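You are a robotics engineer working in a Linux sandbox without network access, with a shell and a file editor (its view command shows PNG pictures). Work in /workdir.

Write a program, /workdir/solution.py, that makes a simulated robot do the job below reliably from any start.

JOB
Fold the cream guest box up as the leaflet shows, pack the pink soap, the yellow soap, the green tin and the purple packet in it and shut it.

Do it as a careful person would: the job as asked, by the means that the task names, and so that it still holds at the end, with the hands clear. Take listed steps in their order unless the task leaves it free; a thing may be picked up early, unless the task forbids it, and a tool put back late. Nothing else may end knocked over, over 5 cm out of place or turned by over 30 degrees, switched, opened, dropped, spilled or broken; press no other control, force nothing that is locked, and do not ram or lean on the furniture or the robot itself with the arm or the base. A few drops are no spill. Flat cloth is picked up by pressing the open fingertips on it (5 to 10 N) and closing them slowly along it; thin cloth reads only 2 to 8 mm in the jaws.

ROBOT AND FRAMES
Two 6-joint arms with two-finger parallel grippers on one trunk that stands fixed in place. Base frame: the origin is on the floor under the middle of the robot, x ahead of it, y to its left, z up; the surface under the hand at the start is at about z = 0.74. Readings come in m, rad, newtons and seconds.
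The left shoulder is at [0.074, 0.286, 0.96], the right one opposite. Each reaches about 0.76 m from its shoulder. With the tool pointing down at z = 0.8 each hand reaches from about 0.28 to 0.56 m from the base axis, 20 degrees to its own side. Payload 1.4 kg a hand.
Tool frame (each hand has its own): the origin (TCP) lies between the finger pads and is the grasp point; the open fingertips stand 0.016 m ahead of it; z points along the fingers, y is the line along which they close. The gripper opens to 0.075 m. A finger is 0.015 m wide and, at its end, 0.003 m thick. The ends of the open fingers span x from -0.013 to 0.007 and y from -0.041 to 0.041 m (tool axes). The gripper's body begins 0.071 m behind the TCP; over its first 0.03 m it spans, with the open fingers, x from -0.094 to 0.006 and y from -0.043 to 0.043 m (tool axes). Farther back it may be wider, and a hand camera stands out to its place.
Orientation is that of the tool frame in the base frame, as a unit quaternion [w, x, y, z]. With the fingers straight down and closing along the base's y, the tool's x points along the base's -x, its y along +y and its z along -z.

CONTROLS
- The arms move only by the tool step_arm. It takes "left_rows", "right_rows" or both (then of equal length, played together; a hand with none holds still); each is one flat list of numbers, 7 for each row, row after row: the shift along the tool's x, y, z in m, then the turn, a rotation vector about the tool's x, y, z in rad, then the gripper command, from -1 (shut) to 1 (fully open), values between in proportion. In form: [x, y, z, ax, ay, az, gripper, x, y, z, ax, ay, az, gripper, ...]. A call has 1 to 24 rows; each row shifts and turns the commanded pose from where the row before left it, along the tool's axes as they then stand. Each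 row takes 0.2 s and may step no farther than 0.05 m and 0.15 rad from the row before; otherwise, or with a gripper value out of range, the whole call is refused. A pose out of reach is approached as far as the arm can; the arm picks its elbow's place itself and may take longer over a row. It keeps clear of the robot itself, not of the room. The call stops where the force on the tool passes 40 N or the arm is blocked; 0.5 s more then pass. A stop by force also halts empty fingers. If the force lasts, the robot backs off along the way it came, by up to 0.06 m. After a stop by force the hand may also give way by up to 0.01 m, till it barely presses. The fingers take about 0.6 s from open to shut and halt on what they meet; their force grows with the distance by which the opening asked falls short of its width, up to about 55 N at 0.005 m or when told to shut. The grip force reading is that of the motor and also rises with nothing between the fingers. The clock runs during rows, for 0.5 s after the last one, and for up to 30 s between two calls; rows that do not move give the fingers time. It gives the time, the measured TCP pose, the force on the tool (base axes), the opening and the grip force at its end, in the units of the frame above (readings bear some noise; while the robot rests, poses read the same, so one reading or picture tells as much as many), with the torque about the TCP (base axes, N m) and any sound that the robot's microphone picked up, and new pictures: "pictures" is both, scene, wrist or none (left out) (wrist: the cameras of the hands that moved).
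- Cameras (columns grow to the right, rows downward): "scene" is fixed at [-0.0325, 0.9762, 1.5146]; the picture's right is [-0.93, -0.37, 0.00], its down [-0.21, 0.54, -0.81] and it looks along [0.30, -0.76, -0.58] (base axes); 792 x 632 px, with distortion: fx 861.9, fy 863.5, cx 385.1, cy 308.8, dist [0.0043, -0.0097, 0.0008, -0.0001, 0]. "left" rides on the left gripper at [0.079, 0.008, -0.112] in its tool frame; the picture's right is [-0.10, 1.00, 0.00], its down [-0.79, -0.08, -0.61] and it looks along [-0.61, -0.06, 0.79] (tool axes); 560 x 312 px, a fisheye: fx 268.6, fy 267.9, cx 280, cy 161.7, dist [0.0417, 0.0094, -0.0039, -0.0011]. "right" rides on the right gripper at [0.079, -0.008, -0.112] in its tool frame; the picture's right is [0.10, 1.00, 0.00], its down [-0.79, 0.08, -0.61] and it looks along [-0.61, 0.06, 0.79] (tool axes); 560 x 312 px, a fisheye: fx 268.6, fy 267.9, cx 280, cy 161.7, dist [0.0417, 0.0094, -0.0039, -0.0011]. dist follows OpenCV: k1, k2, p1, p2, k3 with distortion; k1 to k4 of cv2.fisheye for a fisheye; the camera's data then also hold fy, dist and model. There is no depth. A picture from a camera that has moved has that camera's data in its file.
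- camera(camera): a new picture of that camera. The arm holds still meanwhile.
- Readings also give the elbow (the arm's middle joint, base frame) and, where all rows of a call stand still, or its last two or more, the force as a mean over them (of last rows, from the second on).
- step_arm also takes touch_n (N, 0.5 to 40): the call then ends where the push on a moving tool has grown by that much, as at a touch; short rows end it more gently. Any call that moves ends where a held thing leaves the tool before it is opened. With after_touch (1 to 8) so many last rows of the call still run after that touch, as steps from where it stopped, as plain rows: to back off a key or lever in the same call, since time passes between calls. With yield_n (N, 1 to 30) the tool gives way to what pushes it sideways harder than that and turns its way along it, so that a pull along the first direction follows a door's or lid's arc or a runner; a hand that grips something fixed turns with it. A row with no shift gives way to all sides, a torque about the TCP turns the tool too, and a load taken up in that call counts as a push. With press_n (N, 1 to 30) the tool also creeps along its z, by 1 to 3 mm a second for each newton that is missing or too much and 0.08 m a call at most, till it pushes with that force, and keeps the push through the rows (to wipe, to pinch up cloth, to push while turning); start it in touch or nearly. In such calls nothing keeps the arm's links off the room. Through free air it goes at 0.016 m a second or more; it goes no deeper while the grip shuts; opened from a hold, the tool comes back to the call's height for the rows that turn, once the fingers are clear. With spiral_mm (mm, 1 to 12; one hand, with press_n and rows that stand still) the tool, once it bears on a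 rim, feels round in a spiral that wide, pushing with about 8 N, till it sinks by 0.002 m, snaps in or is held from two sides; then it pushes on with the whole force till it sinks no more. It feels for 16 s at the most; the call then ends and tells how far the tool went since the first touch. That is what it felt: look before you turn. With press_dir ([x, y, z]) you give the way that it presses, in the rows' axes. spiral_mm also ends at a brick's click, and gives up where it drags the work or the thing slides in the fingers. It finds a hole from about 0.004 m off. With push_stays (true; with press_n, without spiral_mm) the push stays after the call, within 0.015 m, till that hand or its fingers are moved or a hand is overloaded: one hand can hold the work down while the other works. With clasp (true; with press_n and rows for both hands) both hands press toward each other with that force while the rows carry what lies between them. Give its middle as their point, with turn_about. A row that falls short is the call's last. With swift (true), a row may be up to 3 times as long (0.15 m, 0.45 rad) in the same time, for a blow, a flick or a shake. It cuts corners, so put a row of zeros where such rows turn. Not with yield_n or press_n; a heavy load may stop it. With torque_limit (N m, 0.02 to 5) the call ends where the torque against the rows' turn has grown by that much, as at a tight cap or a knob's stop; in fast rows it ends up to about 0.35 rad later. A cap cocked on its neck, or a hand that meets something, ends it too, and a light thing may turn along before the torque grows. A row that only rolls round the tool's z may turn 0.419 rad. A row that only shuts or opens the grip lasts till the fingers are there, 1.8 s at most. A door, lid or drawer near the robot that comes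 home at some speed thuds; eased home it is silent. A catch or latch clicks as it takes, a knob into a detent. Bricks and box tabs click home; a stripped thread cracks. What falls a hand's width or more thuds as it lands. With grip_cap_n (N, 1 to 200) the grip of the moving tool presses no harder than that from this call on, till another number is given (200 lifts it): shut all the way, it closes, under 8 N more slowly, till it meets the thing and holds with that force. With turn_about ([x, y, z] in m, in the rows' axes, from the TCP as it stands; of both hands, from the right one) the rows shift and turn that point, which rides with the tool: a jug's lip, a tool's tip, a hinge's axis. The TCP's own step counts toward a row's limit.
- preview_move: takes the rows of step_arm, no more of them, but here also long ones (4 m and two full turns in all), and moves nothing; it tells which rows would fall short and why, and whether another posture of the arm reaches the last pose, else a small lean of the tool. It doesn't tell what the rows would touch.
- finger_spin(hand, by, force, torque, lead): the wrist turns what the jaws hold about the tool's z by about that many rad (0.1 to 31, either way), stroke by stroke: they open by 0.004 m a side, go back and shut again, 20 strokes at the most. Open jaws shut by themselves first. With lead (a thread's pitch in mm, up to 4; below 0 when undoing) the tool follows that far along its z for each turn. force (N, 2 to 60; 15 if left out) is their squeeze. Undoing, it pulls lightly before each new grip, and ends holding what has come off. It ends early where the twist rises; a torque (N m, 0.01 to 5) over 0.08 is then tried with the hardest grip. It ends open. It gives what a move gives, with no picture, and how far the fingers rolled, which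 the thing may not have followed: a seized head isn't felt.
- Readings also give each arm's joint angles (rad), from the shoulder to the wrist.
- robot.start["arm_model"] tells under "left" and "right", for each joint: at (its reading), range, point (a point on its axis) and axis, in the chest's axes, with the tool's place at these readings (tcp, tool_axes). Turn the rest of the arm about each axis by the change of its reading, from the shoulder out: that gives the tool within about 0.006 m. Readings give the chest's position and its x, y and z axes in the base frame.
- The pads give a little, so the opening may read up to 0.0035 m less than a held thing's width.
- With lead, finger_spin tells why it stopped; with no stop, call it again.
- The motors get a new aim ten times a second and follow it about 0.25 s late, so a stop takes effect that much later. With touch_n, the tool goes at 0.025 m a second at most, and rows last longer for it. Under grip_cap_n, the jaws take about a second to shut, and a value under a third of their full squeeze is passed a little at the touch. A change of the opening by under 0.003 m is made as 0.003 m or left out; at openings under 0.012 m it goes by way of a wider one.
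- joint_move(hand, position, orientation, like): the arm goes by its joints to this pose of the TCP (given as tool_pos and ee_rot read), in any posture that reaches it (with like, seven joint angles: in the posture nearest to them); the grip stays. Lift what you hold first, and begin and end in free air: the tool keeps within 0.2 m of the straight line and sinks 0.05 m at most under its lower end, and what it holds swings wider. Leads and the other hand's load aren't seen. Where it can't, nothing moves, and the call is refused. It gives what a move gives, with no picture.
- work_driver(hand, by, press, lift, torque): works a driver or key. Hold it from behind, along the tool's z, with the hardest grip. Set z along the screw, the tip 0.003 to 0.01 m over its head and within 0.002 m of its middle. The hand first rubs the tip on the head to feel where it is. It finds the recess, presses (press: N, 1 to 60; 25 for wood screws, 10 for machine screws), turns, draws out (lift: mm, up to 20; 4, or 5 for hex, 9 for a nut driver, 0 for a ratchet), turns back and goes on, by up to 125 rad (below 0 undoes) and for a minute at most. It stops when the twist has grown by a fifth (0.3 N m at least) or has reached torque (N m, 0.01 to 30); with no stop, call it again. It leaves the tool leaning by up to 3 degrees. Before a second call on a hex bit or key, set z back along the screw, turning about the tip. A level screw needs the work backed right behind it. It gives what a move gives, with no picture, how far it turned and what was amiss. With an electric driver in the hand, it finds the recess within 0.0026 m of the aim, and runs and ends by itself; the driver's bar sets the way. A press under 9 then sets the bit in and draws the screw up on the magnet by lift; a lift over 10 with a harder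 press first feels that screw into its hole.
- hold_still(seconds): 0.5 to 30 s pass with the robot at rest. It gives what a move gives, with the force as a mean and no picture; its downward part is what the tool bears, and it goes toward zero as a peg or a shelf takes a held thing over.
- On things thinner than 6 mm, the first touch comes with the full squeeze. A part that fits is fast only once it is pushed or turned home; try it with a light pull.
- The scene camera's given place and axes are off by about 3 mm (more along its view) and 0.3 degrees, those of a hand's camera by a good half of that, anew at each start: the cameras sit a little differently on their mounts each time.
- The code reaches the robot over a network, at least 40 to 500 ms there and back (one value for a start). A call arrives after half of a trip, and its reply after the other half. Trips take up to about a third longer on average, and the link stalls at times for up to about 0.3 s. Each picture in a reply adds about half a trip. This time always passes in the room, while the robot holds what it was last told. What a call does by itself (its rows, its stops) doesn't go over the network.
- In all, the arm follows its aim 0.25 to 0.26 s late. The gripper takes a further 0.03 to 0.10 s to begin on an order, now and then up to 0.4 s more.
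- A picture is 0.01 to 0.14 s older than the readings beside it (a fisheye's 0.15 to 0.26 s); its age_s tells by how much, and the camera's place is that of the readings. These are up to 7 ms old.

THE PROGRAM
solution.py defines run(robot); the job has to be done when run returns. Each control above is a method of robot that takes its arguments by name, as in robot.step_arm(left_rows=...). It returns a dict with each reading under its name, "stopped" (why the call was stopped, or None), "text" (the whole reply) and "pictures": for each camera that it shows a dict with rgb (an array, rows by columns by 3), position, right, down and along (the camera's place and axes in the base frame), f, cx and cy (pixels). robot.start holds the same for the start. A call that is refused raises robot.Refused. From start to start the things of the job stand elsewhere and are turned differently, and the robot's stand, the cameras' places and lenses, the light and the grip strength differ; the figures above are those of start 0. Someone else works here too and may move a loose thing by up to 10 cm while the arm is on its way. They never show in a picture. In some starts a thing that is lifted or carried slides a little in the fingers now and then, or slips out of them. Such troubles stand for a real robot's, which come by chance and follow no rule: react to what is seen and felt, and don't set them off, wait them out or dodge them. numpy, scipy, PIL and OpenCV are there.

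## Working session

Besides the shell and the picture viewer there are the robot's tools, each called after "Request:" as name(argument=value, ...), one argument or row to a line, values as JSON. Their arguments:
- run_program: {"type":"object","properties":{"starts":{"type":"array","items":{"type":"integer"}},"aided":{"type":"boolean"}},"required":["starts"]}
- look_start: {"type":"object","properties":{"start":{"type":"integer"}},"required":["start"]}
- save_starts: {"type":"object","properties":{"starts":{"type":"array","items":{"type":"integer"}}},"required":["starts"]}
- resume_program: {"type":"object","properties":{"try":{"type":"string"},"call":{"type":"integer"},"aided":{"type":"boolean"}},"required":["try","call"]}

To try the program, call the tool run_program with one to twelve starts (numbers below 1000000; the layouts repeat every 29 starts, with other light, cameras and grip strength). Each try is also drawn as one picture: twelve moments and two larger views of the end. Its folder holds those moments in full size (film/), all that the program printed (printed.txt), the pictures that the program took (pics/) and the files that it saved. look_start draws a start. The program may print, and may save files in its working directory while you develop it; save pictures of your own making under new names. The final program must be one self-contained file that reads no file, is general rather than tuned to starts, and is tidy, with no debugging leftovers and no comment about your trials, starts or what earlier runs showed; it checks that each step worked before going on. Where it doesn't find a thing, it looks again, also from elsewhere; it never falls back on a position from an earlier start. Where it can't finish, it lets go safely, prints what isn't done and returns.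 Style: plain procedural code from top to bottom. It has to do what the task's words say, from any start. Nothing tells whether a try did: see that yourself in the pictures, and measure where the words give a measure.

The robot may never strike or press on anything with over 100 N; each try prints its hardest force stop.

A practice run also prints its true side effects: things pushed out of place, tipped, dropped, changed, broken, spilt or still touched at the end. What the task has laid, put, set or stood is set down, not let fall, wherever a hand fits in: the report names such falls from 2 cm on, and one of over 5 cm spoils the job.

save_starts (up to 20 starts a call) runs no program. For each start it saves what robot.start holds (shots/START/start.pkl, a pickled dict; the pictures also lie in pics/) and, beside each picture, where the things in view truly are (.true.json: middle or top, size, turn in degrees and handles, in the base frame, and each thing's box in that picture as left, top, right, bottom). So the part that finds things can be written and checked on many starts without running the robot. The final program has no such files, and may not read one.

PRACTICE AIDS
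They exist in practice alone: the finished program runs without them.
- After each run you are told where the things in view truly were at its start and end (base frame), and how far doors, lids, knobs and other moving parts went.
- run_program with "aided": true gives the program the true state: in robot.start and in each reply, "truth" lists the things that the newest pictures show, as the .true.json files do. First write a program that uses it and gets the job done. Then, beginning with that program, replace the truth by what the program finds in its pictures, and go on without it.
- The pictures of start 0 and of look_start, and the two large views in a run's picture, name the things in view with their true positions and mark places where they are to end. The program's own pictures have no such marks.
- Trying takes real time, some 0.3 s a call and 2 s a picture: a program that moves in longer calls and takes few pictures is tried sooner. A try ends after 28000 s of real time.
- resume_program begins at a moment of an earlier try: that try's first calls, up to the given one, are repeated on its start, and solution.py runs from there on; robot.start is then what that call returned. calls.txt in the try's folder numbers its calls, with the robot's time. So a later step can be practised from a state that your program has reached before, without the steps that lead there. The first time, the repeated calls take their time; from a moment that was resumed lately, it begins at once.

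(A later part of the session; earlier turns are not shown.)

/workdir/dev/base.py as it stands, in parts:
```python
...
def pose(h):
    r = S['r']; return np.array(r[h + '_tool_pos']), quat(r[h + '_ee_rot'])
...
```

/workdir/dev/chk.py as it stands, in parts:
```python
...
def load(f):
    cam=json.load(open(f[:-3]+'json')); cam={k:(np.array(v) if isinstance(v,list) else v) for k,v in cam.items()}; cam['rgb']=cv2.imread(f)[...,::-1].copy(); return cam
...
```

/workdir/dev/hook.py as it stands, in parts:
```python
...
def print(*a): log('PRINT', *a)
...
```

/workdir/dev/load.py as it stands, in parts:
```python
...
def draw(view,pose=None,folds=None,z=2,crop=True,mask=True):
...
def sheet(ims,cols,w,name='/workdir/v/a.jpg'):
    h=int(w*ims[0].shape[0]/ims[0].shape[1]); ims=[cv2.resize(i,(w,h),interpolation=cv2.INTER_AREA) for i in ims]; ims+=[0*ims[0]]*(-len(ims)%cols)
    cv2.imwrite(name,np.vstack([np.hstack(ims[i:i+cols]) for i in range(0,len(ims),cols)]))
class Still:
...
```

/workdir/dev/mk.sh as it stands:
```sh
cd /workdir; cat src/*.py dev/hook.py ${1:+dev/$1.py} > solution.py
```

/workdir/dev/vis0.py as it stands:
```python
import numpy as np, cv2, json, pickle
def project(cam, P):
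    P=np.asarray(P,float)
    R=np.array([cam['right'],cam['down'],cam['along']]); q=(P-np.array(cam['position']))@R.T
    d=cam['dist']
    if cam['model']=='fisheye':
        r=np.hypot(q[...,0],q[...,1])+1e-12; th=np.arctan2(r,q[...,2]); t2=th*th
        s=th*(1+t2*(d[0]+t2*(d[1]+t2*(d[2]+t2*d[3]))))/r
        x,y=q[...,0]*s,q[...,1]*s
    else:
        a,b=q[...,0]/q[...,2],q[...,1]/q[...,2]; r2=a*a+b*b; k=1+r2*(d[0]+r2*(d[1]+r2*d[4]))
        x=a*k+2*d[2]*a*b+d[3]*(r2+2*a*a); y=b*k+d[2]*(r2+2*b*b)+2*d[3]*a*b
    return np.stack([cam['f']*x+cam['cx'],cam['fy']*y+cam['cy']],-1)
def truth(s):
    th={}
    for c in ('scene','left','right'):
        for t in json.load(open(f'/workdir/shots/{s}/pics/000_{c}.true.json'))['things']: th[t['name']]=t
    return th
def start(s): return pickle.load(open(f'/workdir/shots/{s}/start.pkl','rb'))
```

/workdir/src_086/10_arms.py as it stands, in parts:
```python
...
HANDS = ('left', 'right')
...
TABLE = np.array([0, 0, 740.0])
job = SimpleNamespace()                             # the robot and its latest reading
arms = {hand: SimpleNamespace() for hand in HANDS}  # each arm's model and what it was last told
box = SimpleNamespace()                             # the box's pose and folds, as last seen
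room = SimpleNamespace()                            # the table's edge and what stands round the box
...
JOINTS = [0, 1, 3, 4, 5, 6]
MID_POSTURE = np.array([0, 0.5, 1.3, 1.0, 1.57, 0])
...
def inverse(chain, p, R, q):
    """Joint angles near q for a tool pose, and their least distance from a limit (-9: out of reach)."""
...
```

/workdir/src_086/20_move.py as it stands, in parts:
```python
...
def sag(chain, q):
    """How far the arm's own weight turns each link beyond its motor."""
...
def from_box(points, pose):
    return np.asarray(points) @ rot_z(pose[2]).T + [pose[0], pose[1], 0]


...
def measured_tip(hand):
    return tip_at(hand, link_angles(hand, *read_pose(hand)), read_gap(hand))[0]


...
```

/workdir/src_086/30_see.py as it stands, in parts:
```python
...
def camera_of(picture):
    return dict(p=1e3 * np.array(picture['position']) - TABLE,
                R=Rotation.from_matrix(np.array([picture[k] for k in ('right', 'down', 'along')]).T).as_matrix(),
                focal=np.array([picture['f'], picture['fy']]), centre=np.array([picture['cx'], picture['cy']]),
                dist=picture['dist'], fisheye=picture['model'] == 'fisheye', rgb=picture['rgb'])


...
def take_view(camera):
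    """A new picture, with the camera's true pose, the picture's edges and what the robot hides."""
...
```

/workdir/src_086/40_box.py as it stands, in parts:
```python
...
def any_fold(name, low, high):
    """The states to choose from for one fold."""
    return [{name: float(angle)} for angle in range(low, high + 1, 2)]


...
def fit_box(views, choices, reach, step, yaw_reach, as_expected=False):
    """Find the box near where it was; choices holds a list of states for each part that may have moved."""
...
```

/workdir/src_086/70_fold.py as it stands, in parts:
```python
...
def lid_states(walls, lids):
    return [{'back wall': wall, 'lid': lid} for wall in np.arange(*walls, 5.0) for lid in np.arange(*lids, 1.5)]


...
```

View /workdir/v/a.jpg

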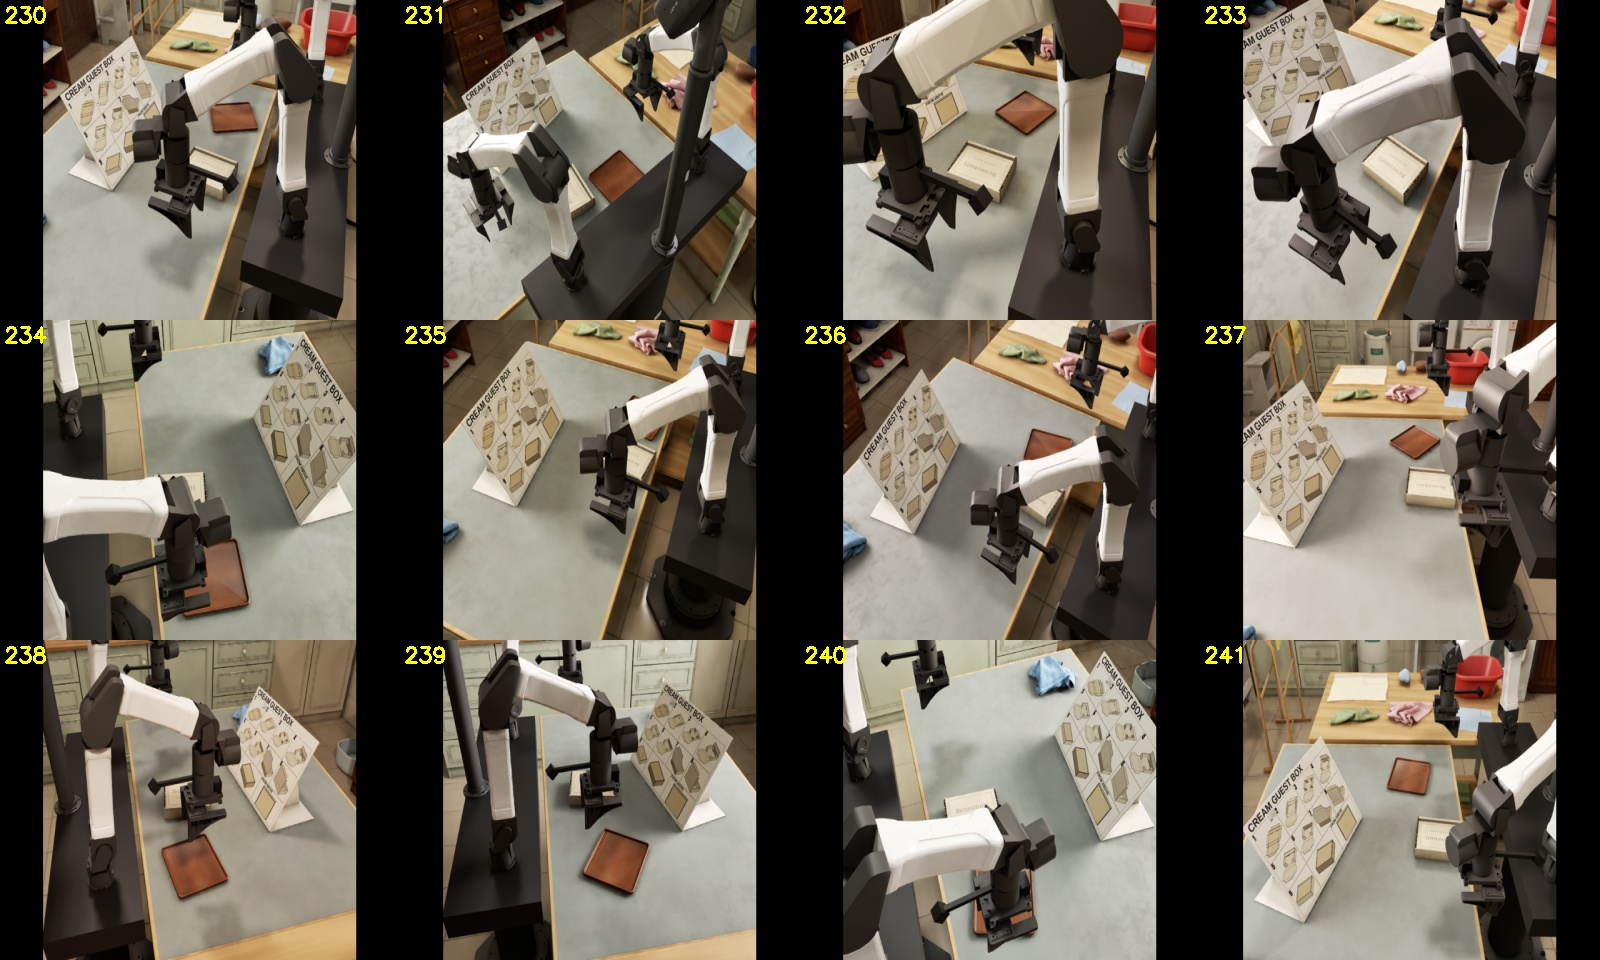

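```bash
cd /workdir && cat dev/sl.py; ls runs/086_start232 runs/086_start232/pics | head -12; ls runs/086_start232/pics/*.png | wc -l; grep -n camera runs/086_start232/calls.txt | tail -95 | awk '{printf "%s ", $0; if(NR%4==0) print ""}' | sed 's/camera//g; s/  */ /g' | cut -c1-200
```

```text
"""show looks: python3 dev/sl.py run_start:n ..."""
exec(open('/workdir/dev/load.py').read())
ims=[]
for a in sys.argv[1:]:
    r,n=a.split(':'); d=pickle.load(open(f'/workdir/runs/{r}/look{int(n):02d}.pkl','rb'))
    ims+=[draw(dict(v,edges=edge_maps(v['rgb'])),*d['after']) for v in d['views']]
sheet(ims,3,560)
runs/086_start232:
calls.txt
film
film.png
pics
printed.txt
solution.py

runs/086_start232/pics:
000_left.json
000_left.png
000_right.json
260
540:540 1059.0 s 541:541 1059.7 s 549:549 1102.0 s 550:550 1102.6 s 
551:551 1103.3 s 552:552 1105.7 s 557:557 1114.2 s 566:566 1136.0 s 
567:567 1136.6 s 568:568 1137.3 s 576:576 1158.4 s 577:577 1159.0 s 
578:578 1159.8 s 586:586 1203.5 s 587:587 1204.1 s 588:588 1204.8 s 
589:589 1207.4 s 594:594 1215.9 s 603:603 1238.6 s 604:604 1239.2 s 
605:605 1239.9 s 612:612 1257.5 s 613:613 1258.2 s 614:614 1258.9 s 
621:621 1288.8 s 622:622 1289.4 s 623:623 1290.1 s 630:630 1303.9 s 
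635:635 1311.7 s 639:639 1318.9 s 640:640 1319.5 s 641:641 1320.2 s 
648:648 1342.9 s 649:649 1343.5 s 650:650 1344.2 s 653:653 1356.5 s 
654:654 1357.1 s 655:655 1357.8 s 658:658 1371.2 s 659:659 1371.7 s 
660:660 1372.4 s 663:663 1388.6 s 665:665 1391.0 s 667:667 1394.2 s 
674:674 1409.6 s 675:675 1410.2 s 676:676 1410.9 s 684:684 1436.4 s 
686:686 1438.7 s 688:688 1441.0 s 690:690 1443.2 s 697:697 1460.7 s 
698:698 1461.3 s 699:699 1462.0 s 706:706 1480.0 s 707:707 1480.6 s 
708:708 1481.3 s 712:712 1489.5 s 714:714 1492.7 s 721:721 1508.1 s 
722:722 1508.7 s 723:723 1509.5 s 730:730 1522.5 s 732:732 1524.9 s 
733:733 1525.6 s 735:735 1528.9 s 737:737 1532.1 s 743:743 1546.4 s 
744:744 1547.0 s 745:745 1547.7 s 753:753 1568.5 s 755:755 1570.9 s 
756:756 1571.6 s 758:758 1574.9 s 760:760 1577.2 s 762:762 1580.4 s 
768:768 1594.8 s 769:769 1595.4 s 770:770 1596.2 s 777:777 1609.2 s 
779:779 1611.8 s 780:780 1612.5 s 782:782 1617.3 s 784:784 1621.9 s 
790:790 1637.2 s 791:791 1637.8 s 792:792 1638.5 s 800:800 1652.9 s 
802:802 1656.0 s 814:814 1683.2 s 815:815 1683.8 s 816:816 1684.6 s 
834:834 1734.7 s 835:835 1735.2 s 836:836 1736.0 s 
```

```bash
cd /workdir && python3 - <<'E'
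import glob,cv2,numpy as np,re
d='runs/086_start232/'
calls=[int(l.split()[0]) for l in open(d+'calls.txt') if 'camera' in l]
pics=[p for p in sorted(glob.glob(d+'pics/*.png')) if '/000_' not in p]
print(len(calls),len(pics),pics[-3:])
m=dict(zip(calls,pics))
ims=[]
for c in (612,621,622,623,639,640,648,649,650,653,658,674):
    im=cv2.imread(m[c]); s=min(480/im.shape[1],290/im.shape[0]); im=cv2.resize(im,None,fx=s,fy=s,interpolation=cv2.INTER_AREA)
    o=np.zeros((290,480,3),np.uint8); o[:im.shape[0],:im.shape[1]]=im; cv2.putText(o,str(c)+' '+m[c][-13:-4],(3,18),0,.6,(0,255,255),2); ims.append(o)
cv2.imwrite('v/a.jpg',np.vstack([np.hstack(ims[i:i+3]) for i in range(0,12,3)]))
E
```

```text
257 257 ['runs/086_start232/pics/874_right.png', 'runs/086_start232/pics/875_scene.png', 'runs/086_start232/pics/876_left.png']
```

View /workdir/v/a.jpg

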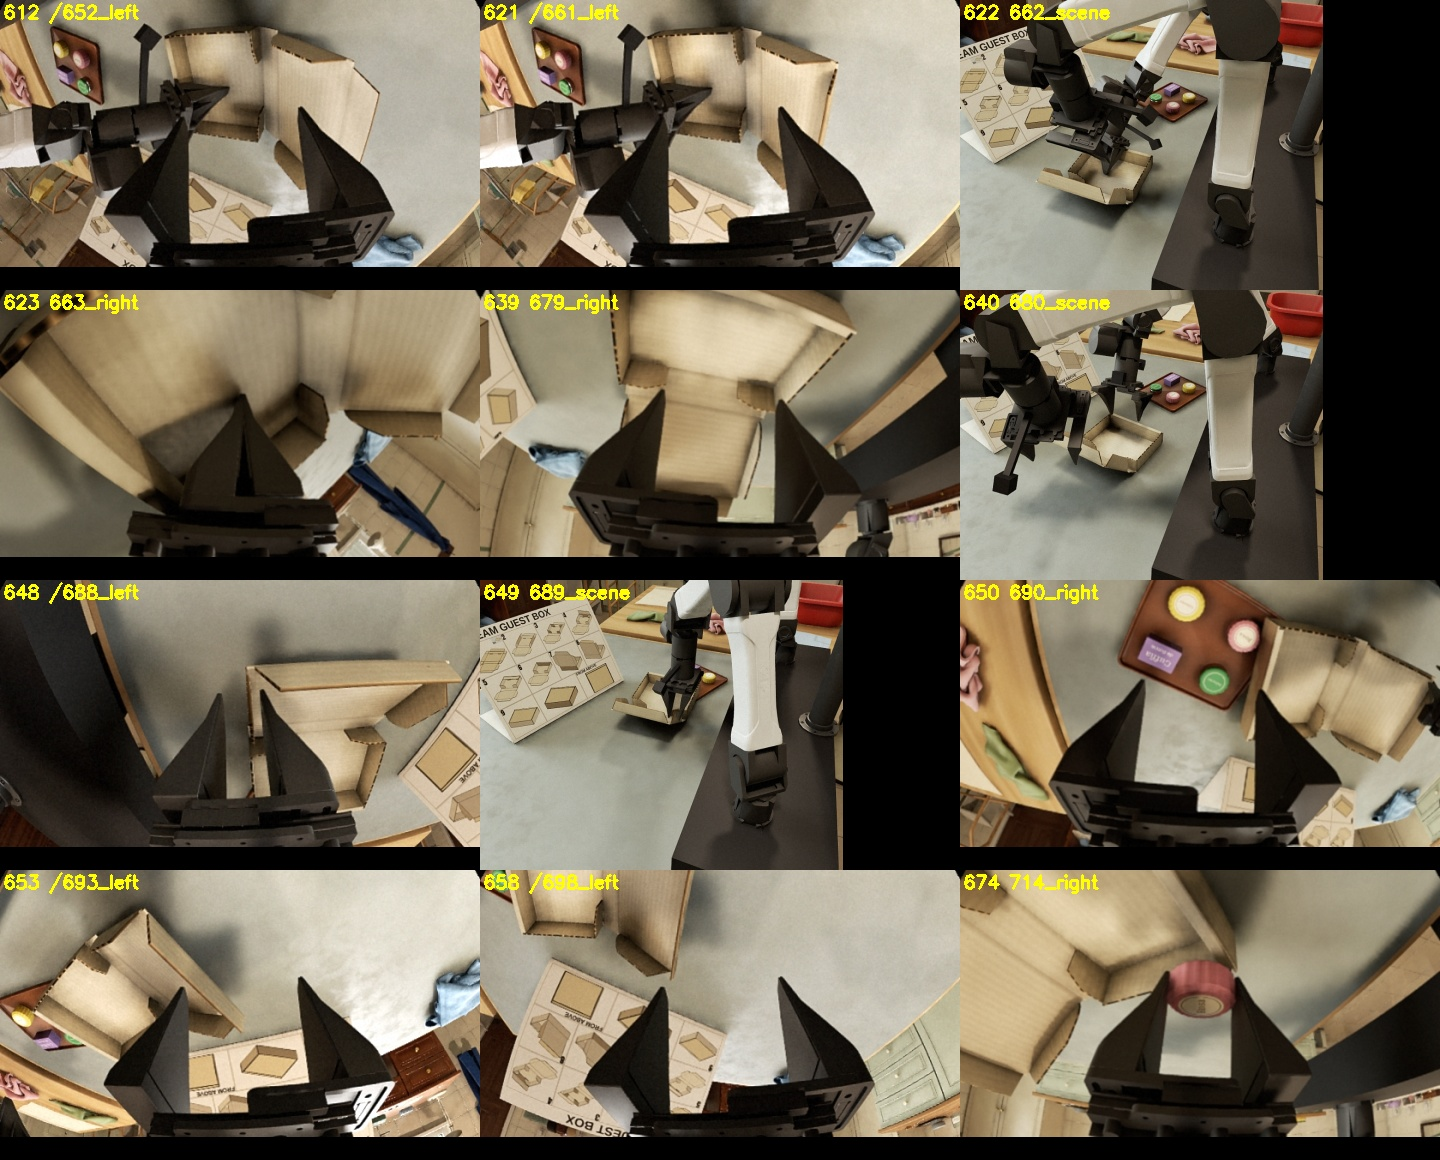

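```bash
cd /workdir && sh dev/mk.sh && cat src/30_see.py dev/load.py; cat runs/086_start232/pics/679_right.json | cut -c1-900; sed -n 625,647p runs/086_start232/calls.txt | cut -c1-150
```

```text
# ---------------------------------------------------------------------------------- pictures

DIRECTIONS = 12     # edge directions that are told apart


def camera_of(picture):
    return dict(p=1e3 * np.array(picture['position']) - TABLE,
                R=Rotation.from_matrix(np.array([picture[k] for k in ('right', 'down', 'along')]).T).as_matrix(),
                focal=np.array([picture['f'], picture['fy']]), centre=np.array([picture['cx'], picture['cy']]),
                dist=picture['dist'], fisheye=picture['model'] == 'fisheye', rgb=picture['rgb'])


def project(view, points):
    x, y, z = np.moveaxis((points - view['p']) @ view['R'], -1, 0)
    k = view['dist']
    if view['fisheye']:
        radius = np.hypot(x, y) + 1e-9
        angle = np.minimum(np.arctan2(radius, z), 1.6)
        a2 = angle * angle
        scale = angle * (1 + a2 * (k[0] + a2 * (k[1] + a2 * (k[2] + a2 * k[3])))) / radius
        u, v = x * scale, y * scale
    else:
        x, y = np.clip([x, y] / np.maximum(z, 1), -1.5, 1.5)
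        r2 = x * x + y * y
        scale = 1 + r2 * (k[0] + r2 * (k[1] + r2 * k[4]))
        u = x * scale + 2 * k[2] * x * y + k[3] * (r2 + 2 * x * x)
        v = y * scale + 2 * k[3] * x * y + k[2] * (r2 + 2 * y * y)
    return np.stack([u, v], -1) * view['focal'] + view['centre']


def turned(view, vector):
    return dict(view, R=view['R'] @ rotation(vector))


def hand_camera(hand, q, errors):
    """Where a hand's camera truly is, given the arm's errors; the last six are those of the mount."""
    p, R = forward(corrected_chain(arms[hand].nominal, errors), q)[:2]
    offset, axes = arms[hand].mount
    return dict(p=p + R @ (offset + errors[11:14]), R=R @ axes @ rotation(errors[14:17]))


def robot_mask(view, camera):
    """True where the robot itself is in the picture."""
    parts = [np.array([[x, y, z, 6] for x in (-80, 160) for y in (y0, y0 + 43) for z in (60, 120)])
             for y0 in range(-430, 430, 43)]
    for hand, arm in arms.items():
        q = link_angles(hand, *read_pose(hand))
        own = arm_parts(arm.chain, q, read_gap(hand))
        if hand == camera:
            parts += [part * [1, 1, 1, 1.6] + [0, 0, 0, 1] for part in own[:3]]
        else:
            joints = forward(arm.chain, q)[2]
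            own += [np.vstack([own[3][0], own[6], own[7][-1]]), np.vstack([own[7][0], own[8]]),
                    row_of_balls(joints[1], joints[2], 45, 4)]
            parts += [part + [0, 0, 0, 8] for part in own]
    mask = np.zeros(view['rgb'].shape[:2], np.uint8)
    around = unit(np.array(list(np.ndindex(3, 3, 3))) - 1.0)
    for part in parts:
        points = (part[:, None, :3] + part[:, None, 3:] * around).reshape(-1, 3)
        points = points[unit(points - view['p']) @ view['R'][:, 2] > 0.1]
        if len(points):
            cv2.fillConvexPoly(mask, cv2.convexHull(project(view, points).round().astype(np.int32)), 1)
    mask[:4] = mask[-4:] = mask[:, :4] = mask[:, -4:] = 1
    return mask > 0


def edge_maps(rgb):
    """How clearly (0 to 1) a sharp edge runs through each pixel, for each direction of its normal."""
    picture = rgb.astype(np.float32)
    rows, columns = np.mgrid[-4:5, -4:5]
    maps = []
    for angle in np.arange(DIRECTIONS) * 180 / DIRECTIONS:
        c, s = cos_sin(angle)
        across, along = columns * c + rows * s, rows * c - columns * s
        kernel = across * np.exp(-across ** 2 / 1.3 - along ** 2 / 10)
        step = cv2.filter2D(picture, -1, 2 * kernel / abs(kernel).sum())
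        step = np.sqrt(cv2.transform(step * step, np.full((1, 3), 1 / 3)))
        maps.append(np.maximum(step - cv2.GaussianBlur(step, (0, 0), 2.5), 0))
    maps = np.array(maps)
    strongest = maps.max(0)
    floor = 2 + 3 * np.percentile(strongest, 40)
    return maps / (cv2.GaussianBlur(cv2.dilate(strongest, np.ones((5, 5))), (0, 0), 1.5) + floor).astype(np.float32)


def take_view(camera):
    """A new picture, with the camera's true pose, the picture's edges and what the robot hides."""
    view = camera_of(job.robot.camera(camera=camera)['pictures'][camera])
    if camera in arms:
        offset, axes = arms[camera].mount
        R = view['R'] @ axes.T
        view['q'] = link_angles(camera, view['p'] - R @ offset, R)
        view.update(hand_camera(camera, view['q'], arms[camera].errors))
    else:
        view.update(room.scene_camera)
    return dict(view, hidden=robot_mask(view, camera), edges=edge_maps(view['rgb']))


def pixel_index(view, pixels):
    height, width = view['hidden'].shape
    return (np.clip(pixels[..., 1] + 0.5, 0, height - 1).astype(int),
            np.clip(pixels[..., 0] + 0.5, 0, width - 1).astype(int))


def edge_pixels(view, points, tangents):
    """Where points on edges show, their normals, the edge map that holds them and how much they count."""
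    pixels = project(view, points)
    along = project(view, points + tangents) - pixels
    length = np.hypot(along[..., 0], along[..., 1]) + 1e-9
    normals = along[..., ::-1] * [1, -1] / length[..., None]
    layer = np.round(np.arctan2(normals[..., 1], normals[..., 0]) / np.pi * DIRECTIONS).astype(int) % DIRECTIONS
    return pixels, normals, layer, np.minimum(length, 1) * ~view['hidden'][pixel_index(view, pixels)]


def widened(view, width):
    """The view with a reward for edges up to width pixels away, and a penalty where there is none."""
    disc = cv2.getStructuringElement(cv2.MORPH_ELLIPSE, (2 * (width // 2) + 1,) * 2)
    near = np.array([cv2.GaussianBlur(cv2.dilate(e * e, disc), (0, 0), 0.5 * width) for e in view['edges']])
    clutter = cv2.blur(near.mean(0), (8 * width + 1,) * 2)
    return dict(view, reward=near - clutter - 0.08)


def edge_reward(view, points, tangents):
    pixels, _, layer, share = edge_pixels(view, points, tangents)
    return (view['reward'][(layer, *pixel_index(view, pixels))] * share).sum(-1)


def nearest_edges(view, points, tangents, reach):
    """For each point the edge found across it: its pixel, its normal and how clear it is."""
    pixels, normals, layer, share = edge_pixels(view, points, tangents)
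    steps = np.arange(-reach - 1.5, reach + 1.6, 0.5)
    line = pixels[:, None] + steps[:, None] * normals[:, None]
    where = [np.broadcast_to(layer[:, None], line.shape[:2]), line[..., 1], line[..., 0]]
    profile = map_coordinates(view['edges'], where, order=1) ** 2
    peak = (profile * np.exp(-(steps / reach) ** 2) * (abs(steps) <= reach)).argmax(1)
    weight = profile ** 2 * (abs(steps - steps[peak, None]) <= 1.5) + 1e-12
    offset = weight @ steps / weight.sum(1)
    return pixels + offset[:, None] * normals, normals, profile[np.arange(len(peak)), peak] * share


def robust_fit(misfit, weights, x, expected, spread, tolerance):
    """One linearised fit of x that plays down misfits beyond tolerance and keeps x near what is expected."""
    start = misfit(x)
    J = np.stack([(misfit(x + 1e-3 * step) - start) * 1e3 for step in np.diag(spread)], 1)
    change = np.zeros(len(x))
    for _ in range(8):
        weighted = J.T * weights / (1 + ((start + J @ change) / tolerance) ** 2)
        change = np.linalg.solve(weighted @ J + np.eye(len(x)), (expected - x) / spread - weighted @ start)
    return x + change * spread
import sys,glob,pickle,json,time,os
sys.path.insert(0,'/workdir/dev')
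from vis0 import start,truth
for _f in sorted(glob.glob('/workdir/src/*.py')): exec(compile(open(_f).read(),_f,'exec'))
np.set_printoptions(precision=1,suppress=True,linewidth=200)
def draw(view,pose=None,folds=None,z=2,crop=True,mask=True):
    im=view['rgb'][...,::-1].copy()
    if mask: cv2.drawContours(im,cv2.findContours(view['hidden'].astype(np.uint8),cv2.RETR_LIST,cv2.CHAIN_APPROX_SIMPLE)[0],-1,(255,0,255),1)
    im=cv2.resize(im,None,fx=z,fy=z,interpolation=cv2.INTER_CUBIC)
    if pose is not None:
        P,T,ch=edges_in_sight(view,pose,folds); u=project(view,P); f,n,c=nearest_edges(view,P,T,2); ok=(c>.2)&(np.linalg.norm(f-u,axis=1)<1)
        for p,o in zip(u,ok): cv2.circle(im,tuple(((p+.5)*z*4-2).astype(int)),4,(0,200,0) if o else (0,0,255),-1,cv2.LINE_AA,2)
        if crop and not view['fisheye']:
            c=(u.min(0)+u.max(0))/2*z; im=cv2.resize(cv2.getRectSubPix(im,(448*z,250*z),tuple(map(float,c))),(560*z,312*z))
    return im
def sheet(ims,cols,w,name='/workdir/v/a.jpg'):
    h=int(w*ims[0].shape[0]/ims[0].shape[1]); ims=[cv2.resize(i,(w,h),interpolation=cv2.INTER_AREA) for i in ims]; ims+=[0*ims[0]]*(-len(ims)%cols)
    cv2.imwrite(name,np.vstack([np.hstack(ims[i:i+cols]) for i in range(0,len(ims),cols)]))
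class Still:
    def __init__(s,st): s.start=st; s.r=st
    def camera(s,camera): return s.r
{"position": [0.3845, -0.081, 0.9159], "right": [-0.9971, -0.0625, 0.0436], "down": [0.0072, 0.4927, 0.8701], "along": [-0.0759, 0.8679, -0.4909], "f": 268.6, "cx": 280.0, "cy": 161.7, "fy": 267.9, "dist": [0.0417, 0.0094, -0.0039, -0.0011], "model": "fisheye", "age_s": 0.224}
625 1298.2 s step_arm
626 1299.7 s step_arm
627 1301.0 s step_arm
628 1302.3 s step_arm
629 1303.6 s step_arm
630 1303.9 s camera
631 1306.0 s step_arm
632 1307.5 s step_arm
633 1310.0 s step_arm
634 1311.3 s step_arm
635 1311.7 s camera
636 1313.2 s step_arm
637 1314.4 s step_arm
638 1318.5 s step_arm
639 1318.9 s camera
640 1319.5 s camera
641 1320.2 s camera
642 1325.4 s step_arm
643 1328.8 s step_arm
644 1336.5 s step_arm
645 1338.8 s step_arm
646 1341.3 s step_arm
647 1342.5 s step_arm
```

Request:
run_program(
  starts=[232],
  aided=true,
)

```text
start 232: the program ran to its end; ended at 1520 s after 746 calls; force stops 0; side effects: none; picture: runs/087_start232/film.png
truly, at the start (base frame, m): cream guest box middle [0.377, 0.099, 0.741], turned -10.0 degrees; pink soap middle [0.31, -0.202, 0.756], turned -114.0 degrees; cream guest box inside top [0.377, 0.101, 0.743], turned -10.0 degrees; yellow soap middle [0.277, -0.279, 0.756], turned -114.0 degrees; green tin middle [0.38, -0.232, 0.755], turned -114.0 degrees; purple packet middle [0.346, -0.309, 0.756], turned -114.0 degrees; cream guest box left front ear middle [0.257, 0.032, 0.741], turned to -0.0 degrees (shut 90.0, open 0.0); cream guest box left side middle [0.272, 0.118, 0.741], turned to 0.0 degrees (shut 90.0, open 0.0); cream guest box front wall middle [0.362, 0.014, 0.741], turned to -0.0 degrees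 (shut 90.0, open 0.0); cream guest box wall top middle [0.358, -0.008, 0.741], turned to -0.0 degrees (shut 90.0, open 0.0); cream guest box inner wall middle [0.354, -0.03, 0.741], turned to 0.0 degrees (shut 90.0, open 0.0); cherry wood tray middle [0.328, -0.256, 0.746], turned -114.0 degrees; cream guest box left back ear middle [0.287, 0.202, 0.741], turned to 0.0 degrees (shut 90.0, open 0.0); cream guest box back wall middle [0.392, 0.184, 0.741], turned to -0.0 degrees (shut 90.0, open 0.0); cream guest box right front ear middle [0.466, -0.005, 0.741], turned to -0.0 degrees (shut 90.0, open 0.0); cream guest box right side middle [0.481, 0.081, 0.741], turned to 0.0 degrees (shut 90.0, open 0.0)
truly, at the end (base frame, m): cream guest box middle [0.375, 0.075, 0.741], turned -10.0 degrees; cream guest box inside top [0.375, 0.077, 0.743], turned -10.0 degrees; cherry wood tray middle [0.328, -0.256, 0.746], turned -114.0 degrees; cream guest box wall top middle [0.363, 0.013, 0.78], turned to 94.9 degrees (shut 90.0, open 0.0); cream guest box front wall middle [0.363, 0.009, 0.761], turned to 89.3 degrees (shut 90.0, open 0.0); cream guest box inner wall middle [0.364, 0.016, 0.761], turned to 84.0 degrees (shut 90.0, open 0.0); cream guest box left front ear middle [0.302, 0.024, 0.761], turned to 89.5 degrees (shut 90.0, open 0.0); cream guest box left back ear middle [0.323, 0.149, 0.761], turned to 89.3 degrees (shut 90.0, open 0.0); cream guest box back wall middle [0.387, 0.142, 0.761], turned to 87.0 degrees (shut 90.0, open 0.0); cream guest box left lid wing middle [0.296, 0.095, 0.763], turned to 91.7 degrees (shut 90.0, open 0.0); cream guest box lid middle [0.376, 0.082, 0.777], turned to 96.1 degrees (shut 90.0, open 0.0); cream guest box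 left side middle [0.29, 0.091, 0.761], turned to 89.7 degrees (shut 90.0, open 0.0); cream guest box right side middle [0.46, 0.059, 0.761], turned to 89.7 degrees (shut 90.0, open 0.0)
truly, parts that move: cream guest box left front ear turns from 90 (shut) to 0 (open) degrees: -0 at the start, -13.6 to 146.8 on the way, 89.5 at the end; cream guest box left side turns from 90 (shut) to 0 (open) degrees: 0 at the start, 0 to 142.6 on the way, 89.7 at the end; cream guest box front wall turns from 90 (shut) to 0 (open) degrees: -0 at the start, -1.5 to 90 on the way, 89.3 at the end; cream guest box wall top turns from 90 (shut) to 0 (open) degrees: -0 at the start, -0.2 to 98.3 on the way, 94.9 at the end; cream guest box inner wall turns from 90 (shut) to 0 (open) degrees: 0 at the start, 0 to 110.4 on the way, 84 at the end; cream guest box left back ear turns from 90 (shut) to 0 (open) degrees: 0 at the start, -13.9 to 146.6 on the way, 89.3 at the end; cream guest box back wall turns from 90 (shut) to 0 (open) degrees: -0 at the start, -0.2 to 90.7 on the way, 87 at the end; cream guest box right front ear turns from 90 (shut) to 0 (open) degrees: -0 at the start, -21.5 to 146.7 on the way, 89.5 at the end
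```

```bash
cd /workdir && export OMP_NUM_THREADS=1 OPENBLAS_NUM_THREADS=1 && sed -n '/MARK fold_lid_flap/,$p' runs/087_start232/log.txt | grep LOOK | cut -c1-130; cat > dev/recon.py <<'E'
"""rebuild views of an unhooked run from its pictures with the calibration of a hooked run"""
exec(open('/workdir/dev/load.py').read())
from PIL import Image
def load_state(path):
    a,b,r,d,j=pickle.load(open(path,'rb'))
    for h in HANDS: vars(arms[h]).update(vars(a[h]))
    vars(box).update(vars(b)); vars(room).update(vars(r))
def recon(folder,names,gaps=(75,75)):
    pics={}
    for n in names:
        p=json.load(open(f'/workdir/runs/{folder}/pics/{n}.json')); p['rgb']=np.array(Image.open(f'/workdir/runs/{folder}/pics/{n}.png').convert('RGB')); pics[n.split('_')[1]]=p
    job.reading={'pictures':pics}; job.robot=Still(job.reading)
    for h,g in zip(HANDS,gaps):
        v=camera_of(pics[h]); R=v['R']@arms[h].mount[1].T; p=v['p']-R@arms[h].mount[0]
        q=max([inverse(arms[h].nominal,p,R,MID_POSTURE+[0,0,0,0,0,r]) for r in(-1.2,1.2)],key=lambda t:t[1])[0]
        Q=np.zeros(7); Q[JOINTS]=q; x,y,z,w=Rotation.from_matrix(R).as_quat(); arms[h].give=sag(arms[h].nominal,q)
        job.reading.update({h+'_joint angles':Q,h+'_tool_pos':(p+TABLE)/1e3,h+'_ee_rot':[w,x,y,z],h+'_gripper_width':g/1e3})
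    return [take_view(n.split('_')[1]) for n in names]
E
cat > dev/r1.py <<'E'
exec(open('/workdir/dev/recon.py').read())
load_state('/workdir/runs/087_start232/state_pack_things.pkl')
print(box.pose,room.folding_place,room.near_edge)
V0=recon('086_start232',['661_left','662_scene','663_right'],(75,0))
f=fit_box(V0,(lid_states((0,62),(-2,12)),any_fold('lid flap',-10,70)),24,3,12); print(f.pose,f.found,f.share,{k:round(v) for k,v in f.folds.items()})
box.folds=f.folds
V=recon('086_start232',['679_right','680_scene','681_left'])
box.pose=np.array([370.,75,f.pose[2]])
a=fit_box(V,(),24,3,12); print(a.pose,a.found,a.share)
b=fit_box(V,(),160,8,90); print(b.pose,b.found,b.share)
sheet([draw(v,x.pose,x.folds) for x in (a,b) for v in V],3,560)
E
python3 dev/r1.py
```

```text
1174 LOOK41 368,145,-0 e-1.5,0.2,0.2 444/0.57/34  LS=92(90) WT=88(95) IW=91(84)
1194 LOOK42 367,145,-0 e-0.5,0.5,0.2 508/0.61/69  WT=88(95) IW=91(84) BW=44(44) LID=2 fl=-3(-3)
1225 LOOK43 367,145,-0 e0.8,0.9,0.5 547/0.65/26  WT=88(95) IW=91(84) BW=43(43) LID=4 fl=58(57)
1255 LOOK44 373,71,-9 e0.6,0.1,0.2 481/0.69/99  WT=88(95) IW=91(84)
1280 LOOK45 372,71,-9 e1.6,0.0,0.3 416/0.70/99  WT=88(95) IW=91(84)
1320 LOOK46 372,71,-9 e1.5,0.4,0.4 497/0.75/99  WT=88(95) IW=91(84)
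1363 LOOK47 373,70,-9 e0.8,1.2,0.5 403/0.71/99  WT=88(95) IW=91(84)
1408 LOOK48 372,71,-9 e1.3,-0.1,0.6 382/0.58/99  WT=88(95) IW=91(84)
1457 LOOK49 373,74,-9 e-0.2,1.8,0.1 392/0.78/15  WT=88(95) IW=91(84) BW=91(91) LID=67(67) fl=60(57)
1508 LOOK50 371,75,-10 e-0.4,2.0,0.6 410/0.61/60  WT=88(95) IW=91(84) BW=86(87) LID=97(96) fl=87(83)
[366.6 145.2  -0.4] [370. 145.   0.] 150
[369.4 145.4  -0.1] 490.6289593192502 0.5862086222884298 {'front wall': 89, 'wall top': 88, 'inner wall': 91, 'back wall': 41, 'lid': 5, 'lid flap': 58, 'left side': 92, 'left front ear': 89, 'left back ear': 88, 'left lid wing': 96, 'right side': 89, 'right front ear': 89, 'right back ear': 87, 'right lid wing': 92}
[371.7  64.7 -11.1] 487.6770067722354 0.7242764806812558
[370.4  64.9 -11.1] 491.0008870774474 0.7321435189995561
```

View /workdir/v/a.jpg

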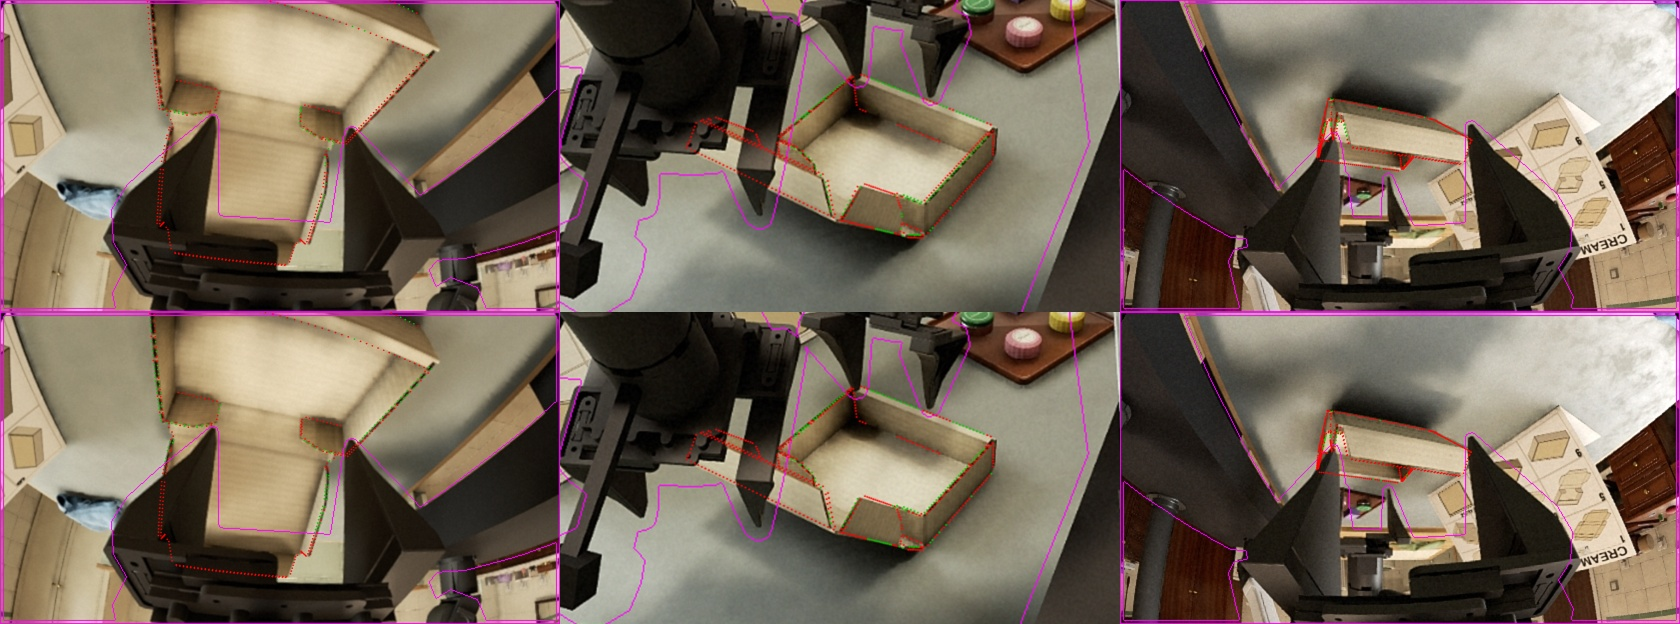

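```bash
cd /workdir && export OMP_NUM_THREADS=1 OPENBLAS_NUM_THREADS=1 && cat >> dev/r1.py <<'E'
ims=[]
for names,g in ((['688_left','689_scene','690_right'],(24,75)),(['693_left','694_scene','695_right'],(75,75)),(['698_left','699_scene','700_right'],(75,75))):
    V=recon('086_start232',names,g); box.pose=np.array([370.,75,0]); arms['left'].finger=0
    print('left tip',from_box(measured_tip('left'),box.pose))
    c=(any_fold('left side',22,110),)
    a=fit_box(V,c,24,3,12); print(a.pose,a.found,a.share,a.lead)
    b=fit_box(V,c,160,8,90); print(b.pose,b.found,b.share,b.lead)
    ims+=[draw(v,b.pose,b.folds) for v in V]
sheet(ims[:3],3,560)
E
python3 dev/r1.py; sed -n 659,722p runs/086_start232/calls.txt | awk '{printf "%s:%s ", $1, substr($4,1,1)}'
```

```text
[366.6 145.2  -0.4] [370. 145.   0.] 150
[369.4 145.4  -0.1] 490.6289593192502 0.5862086222884298 {'front wall': 89, 'wall top': 88, 'inner wall': 91, 'back wall': 41, 'lid': 5, 'lid flap': 58, 'left side': 92, 'left front ear': 89, 'left back ear': 88, 'left lid wing': 96, 'right side': 89, 'right front ear': 89, 'right back ear': 87, 'right lid wing': 92}
[371.7  64.7 -11.1] 487.6770067722354 0.7242764806812558
[370.4  64.9 -11.1] 491.0008870774474 0.7321435189995561
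left tip [279.6  74.9  96.5]
[394.6  54.8   0.7] 111.366896099722 0.13884570858238768 14.844708240311736
[368.1 -78.7   0. ] 246.69084749365052 0.3320964336362517 14.47667568878861
left tip [351.  135.9 149.9]
[389.3  74.2   1.9] 155.97622124404137 0.1712849628460064 5.110041866189832
[347.8 -85.8 -91.1] 226.5222349098224 0.3085055262441346 2.4348286764070686
left tip [350.3 135.1 199.3]
[389.6  64.4   1.2] 131.07484187971528 0.15420774899748227 0.3734616398258197
[375.2 -82.7   5. ] 220.5000891910816 0.2822987108727017 9.082245686753673
659:c 660:c 661:s 662:s 663:c 664:s 665:c 666:s 667:c 668:s 669:s 670:s 671:s 672:s 673:s 674:c 675:c 676:c 677:s 678:s 679:s 680:s 681:s 682:s 683:s 684:c 685:s 686:c 687:s 688:c 689:s 690:c 691:s 692:s 693:s 694:s 695:s 696:s 697:c 698:c 699:c 700:s 701:s 702:s 703:s 704:s 705:s 706:c 707:c 708:c 709:s 710:s 711:s 712:c 713:s 714:c 715:s 716:s 717:s 718:s 719:s 720:s 721:c 722:c 
```

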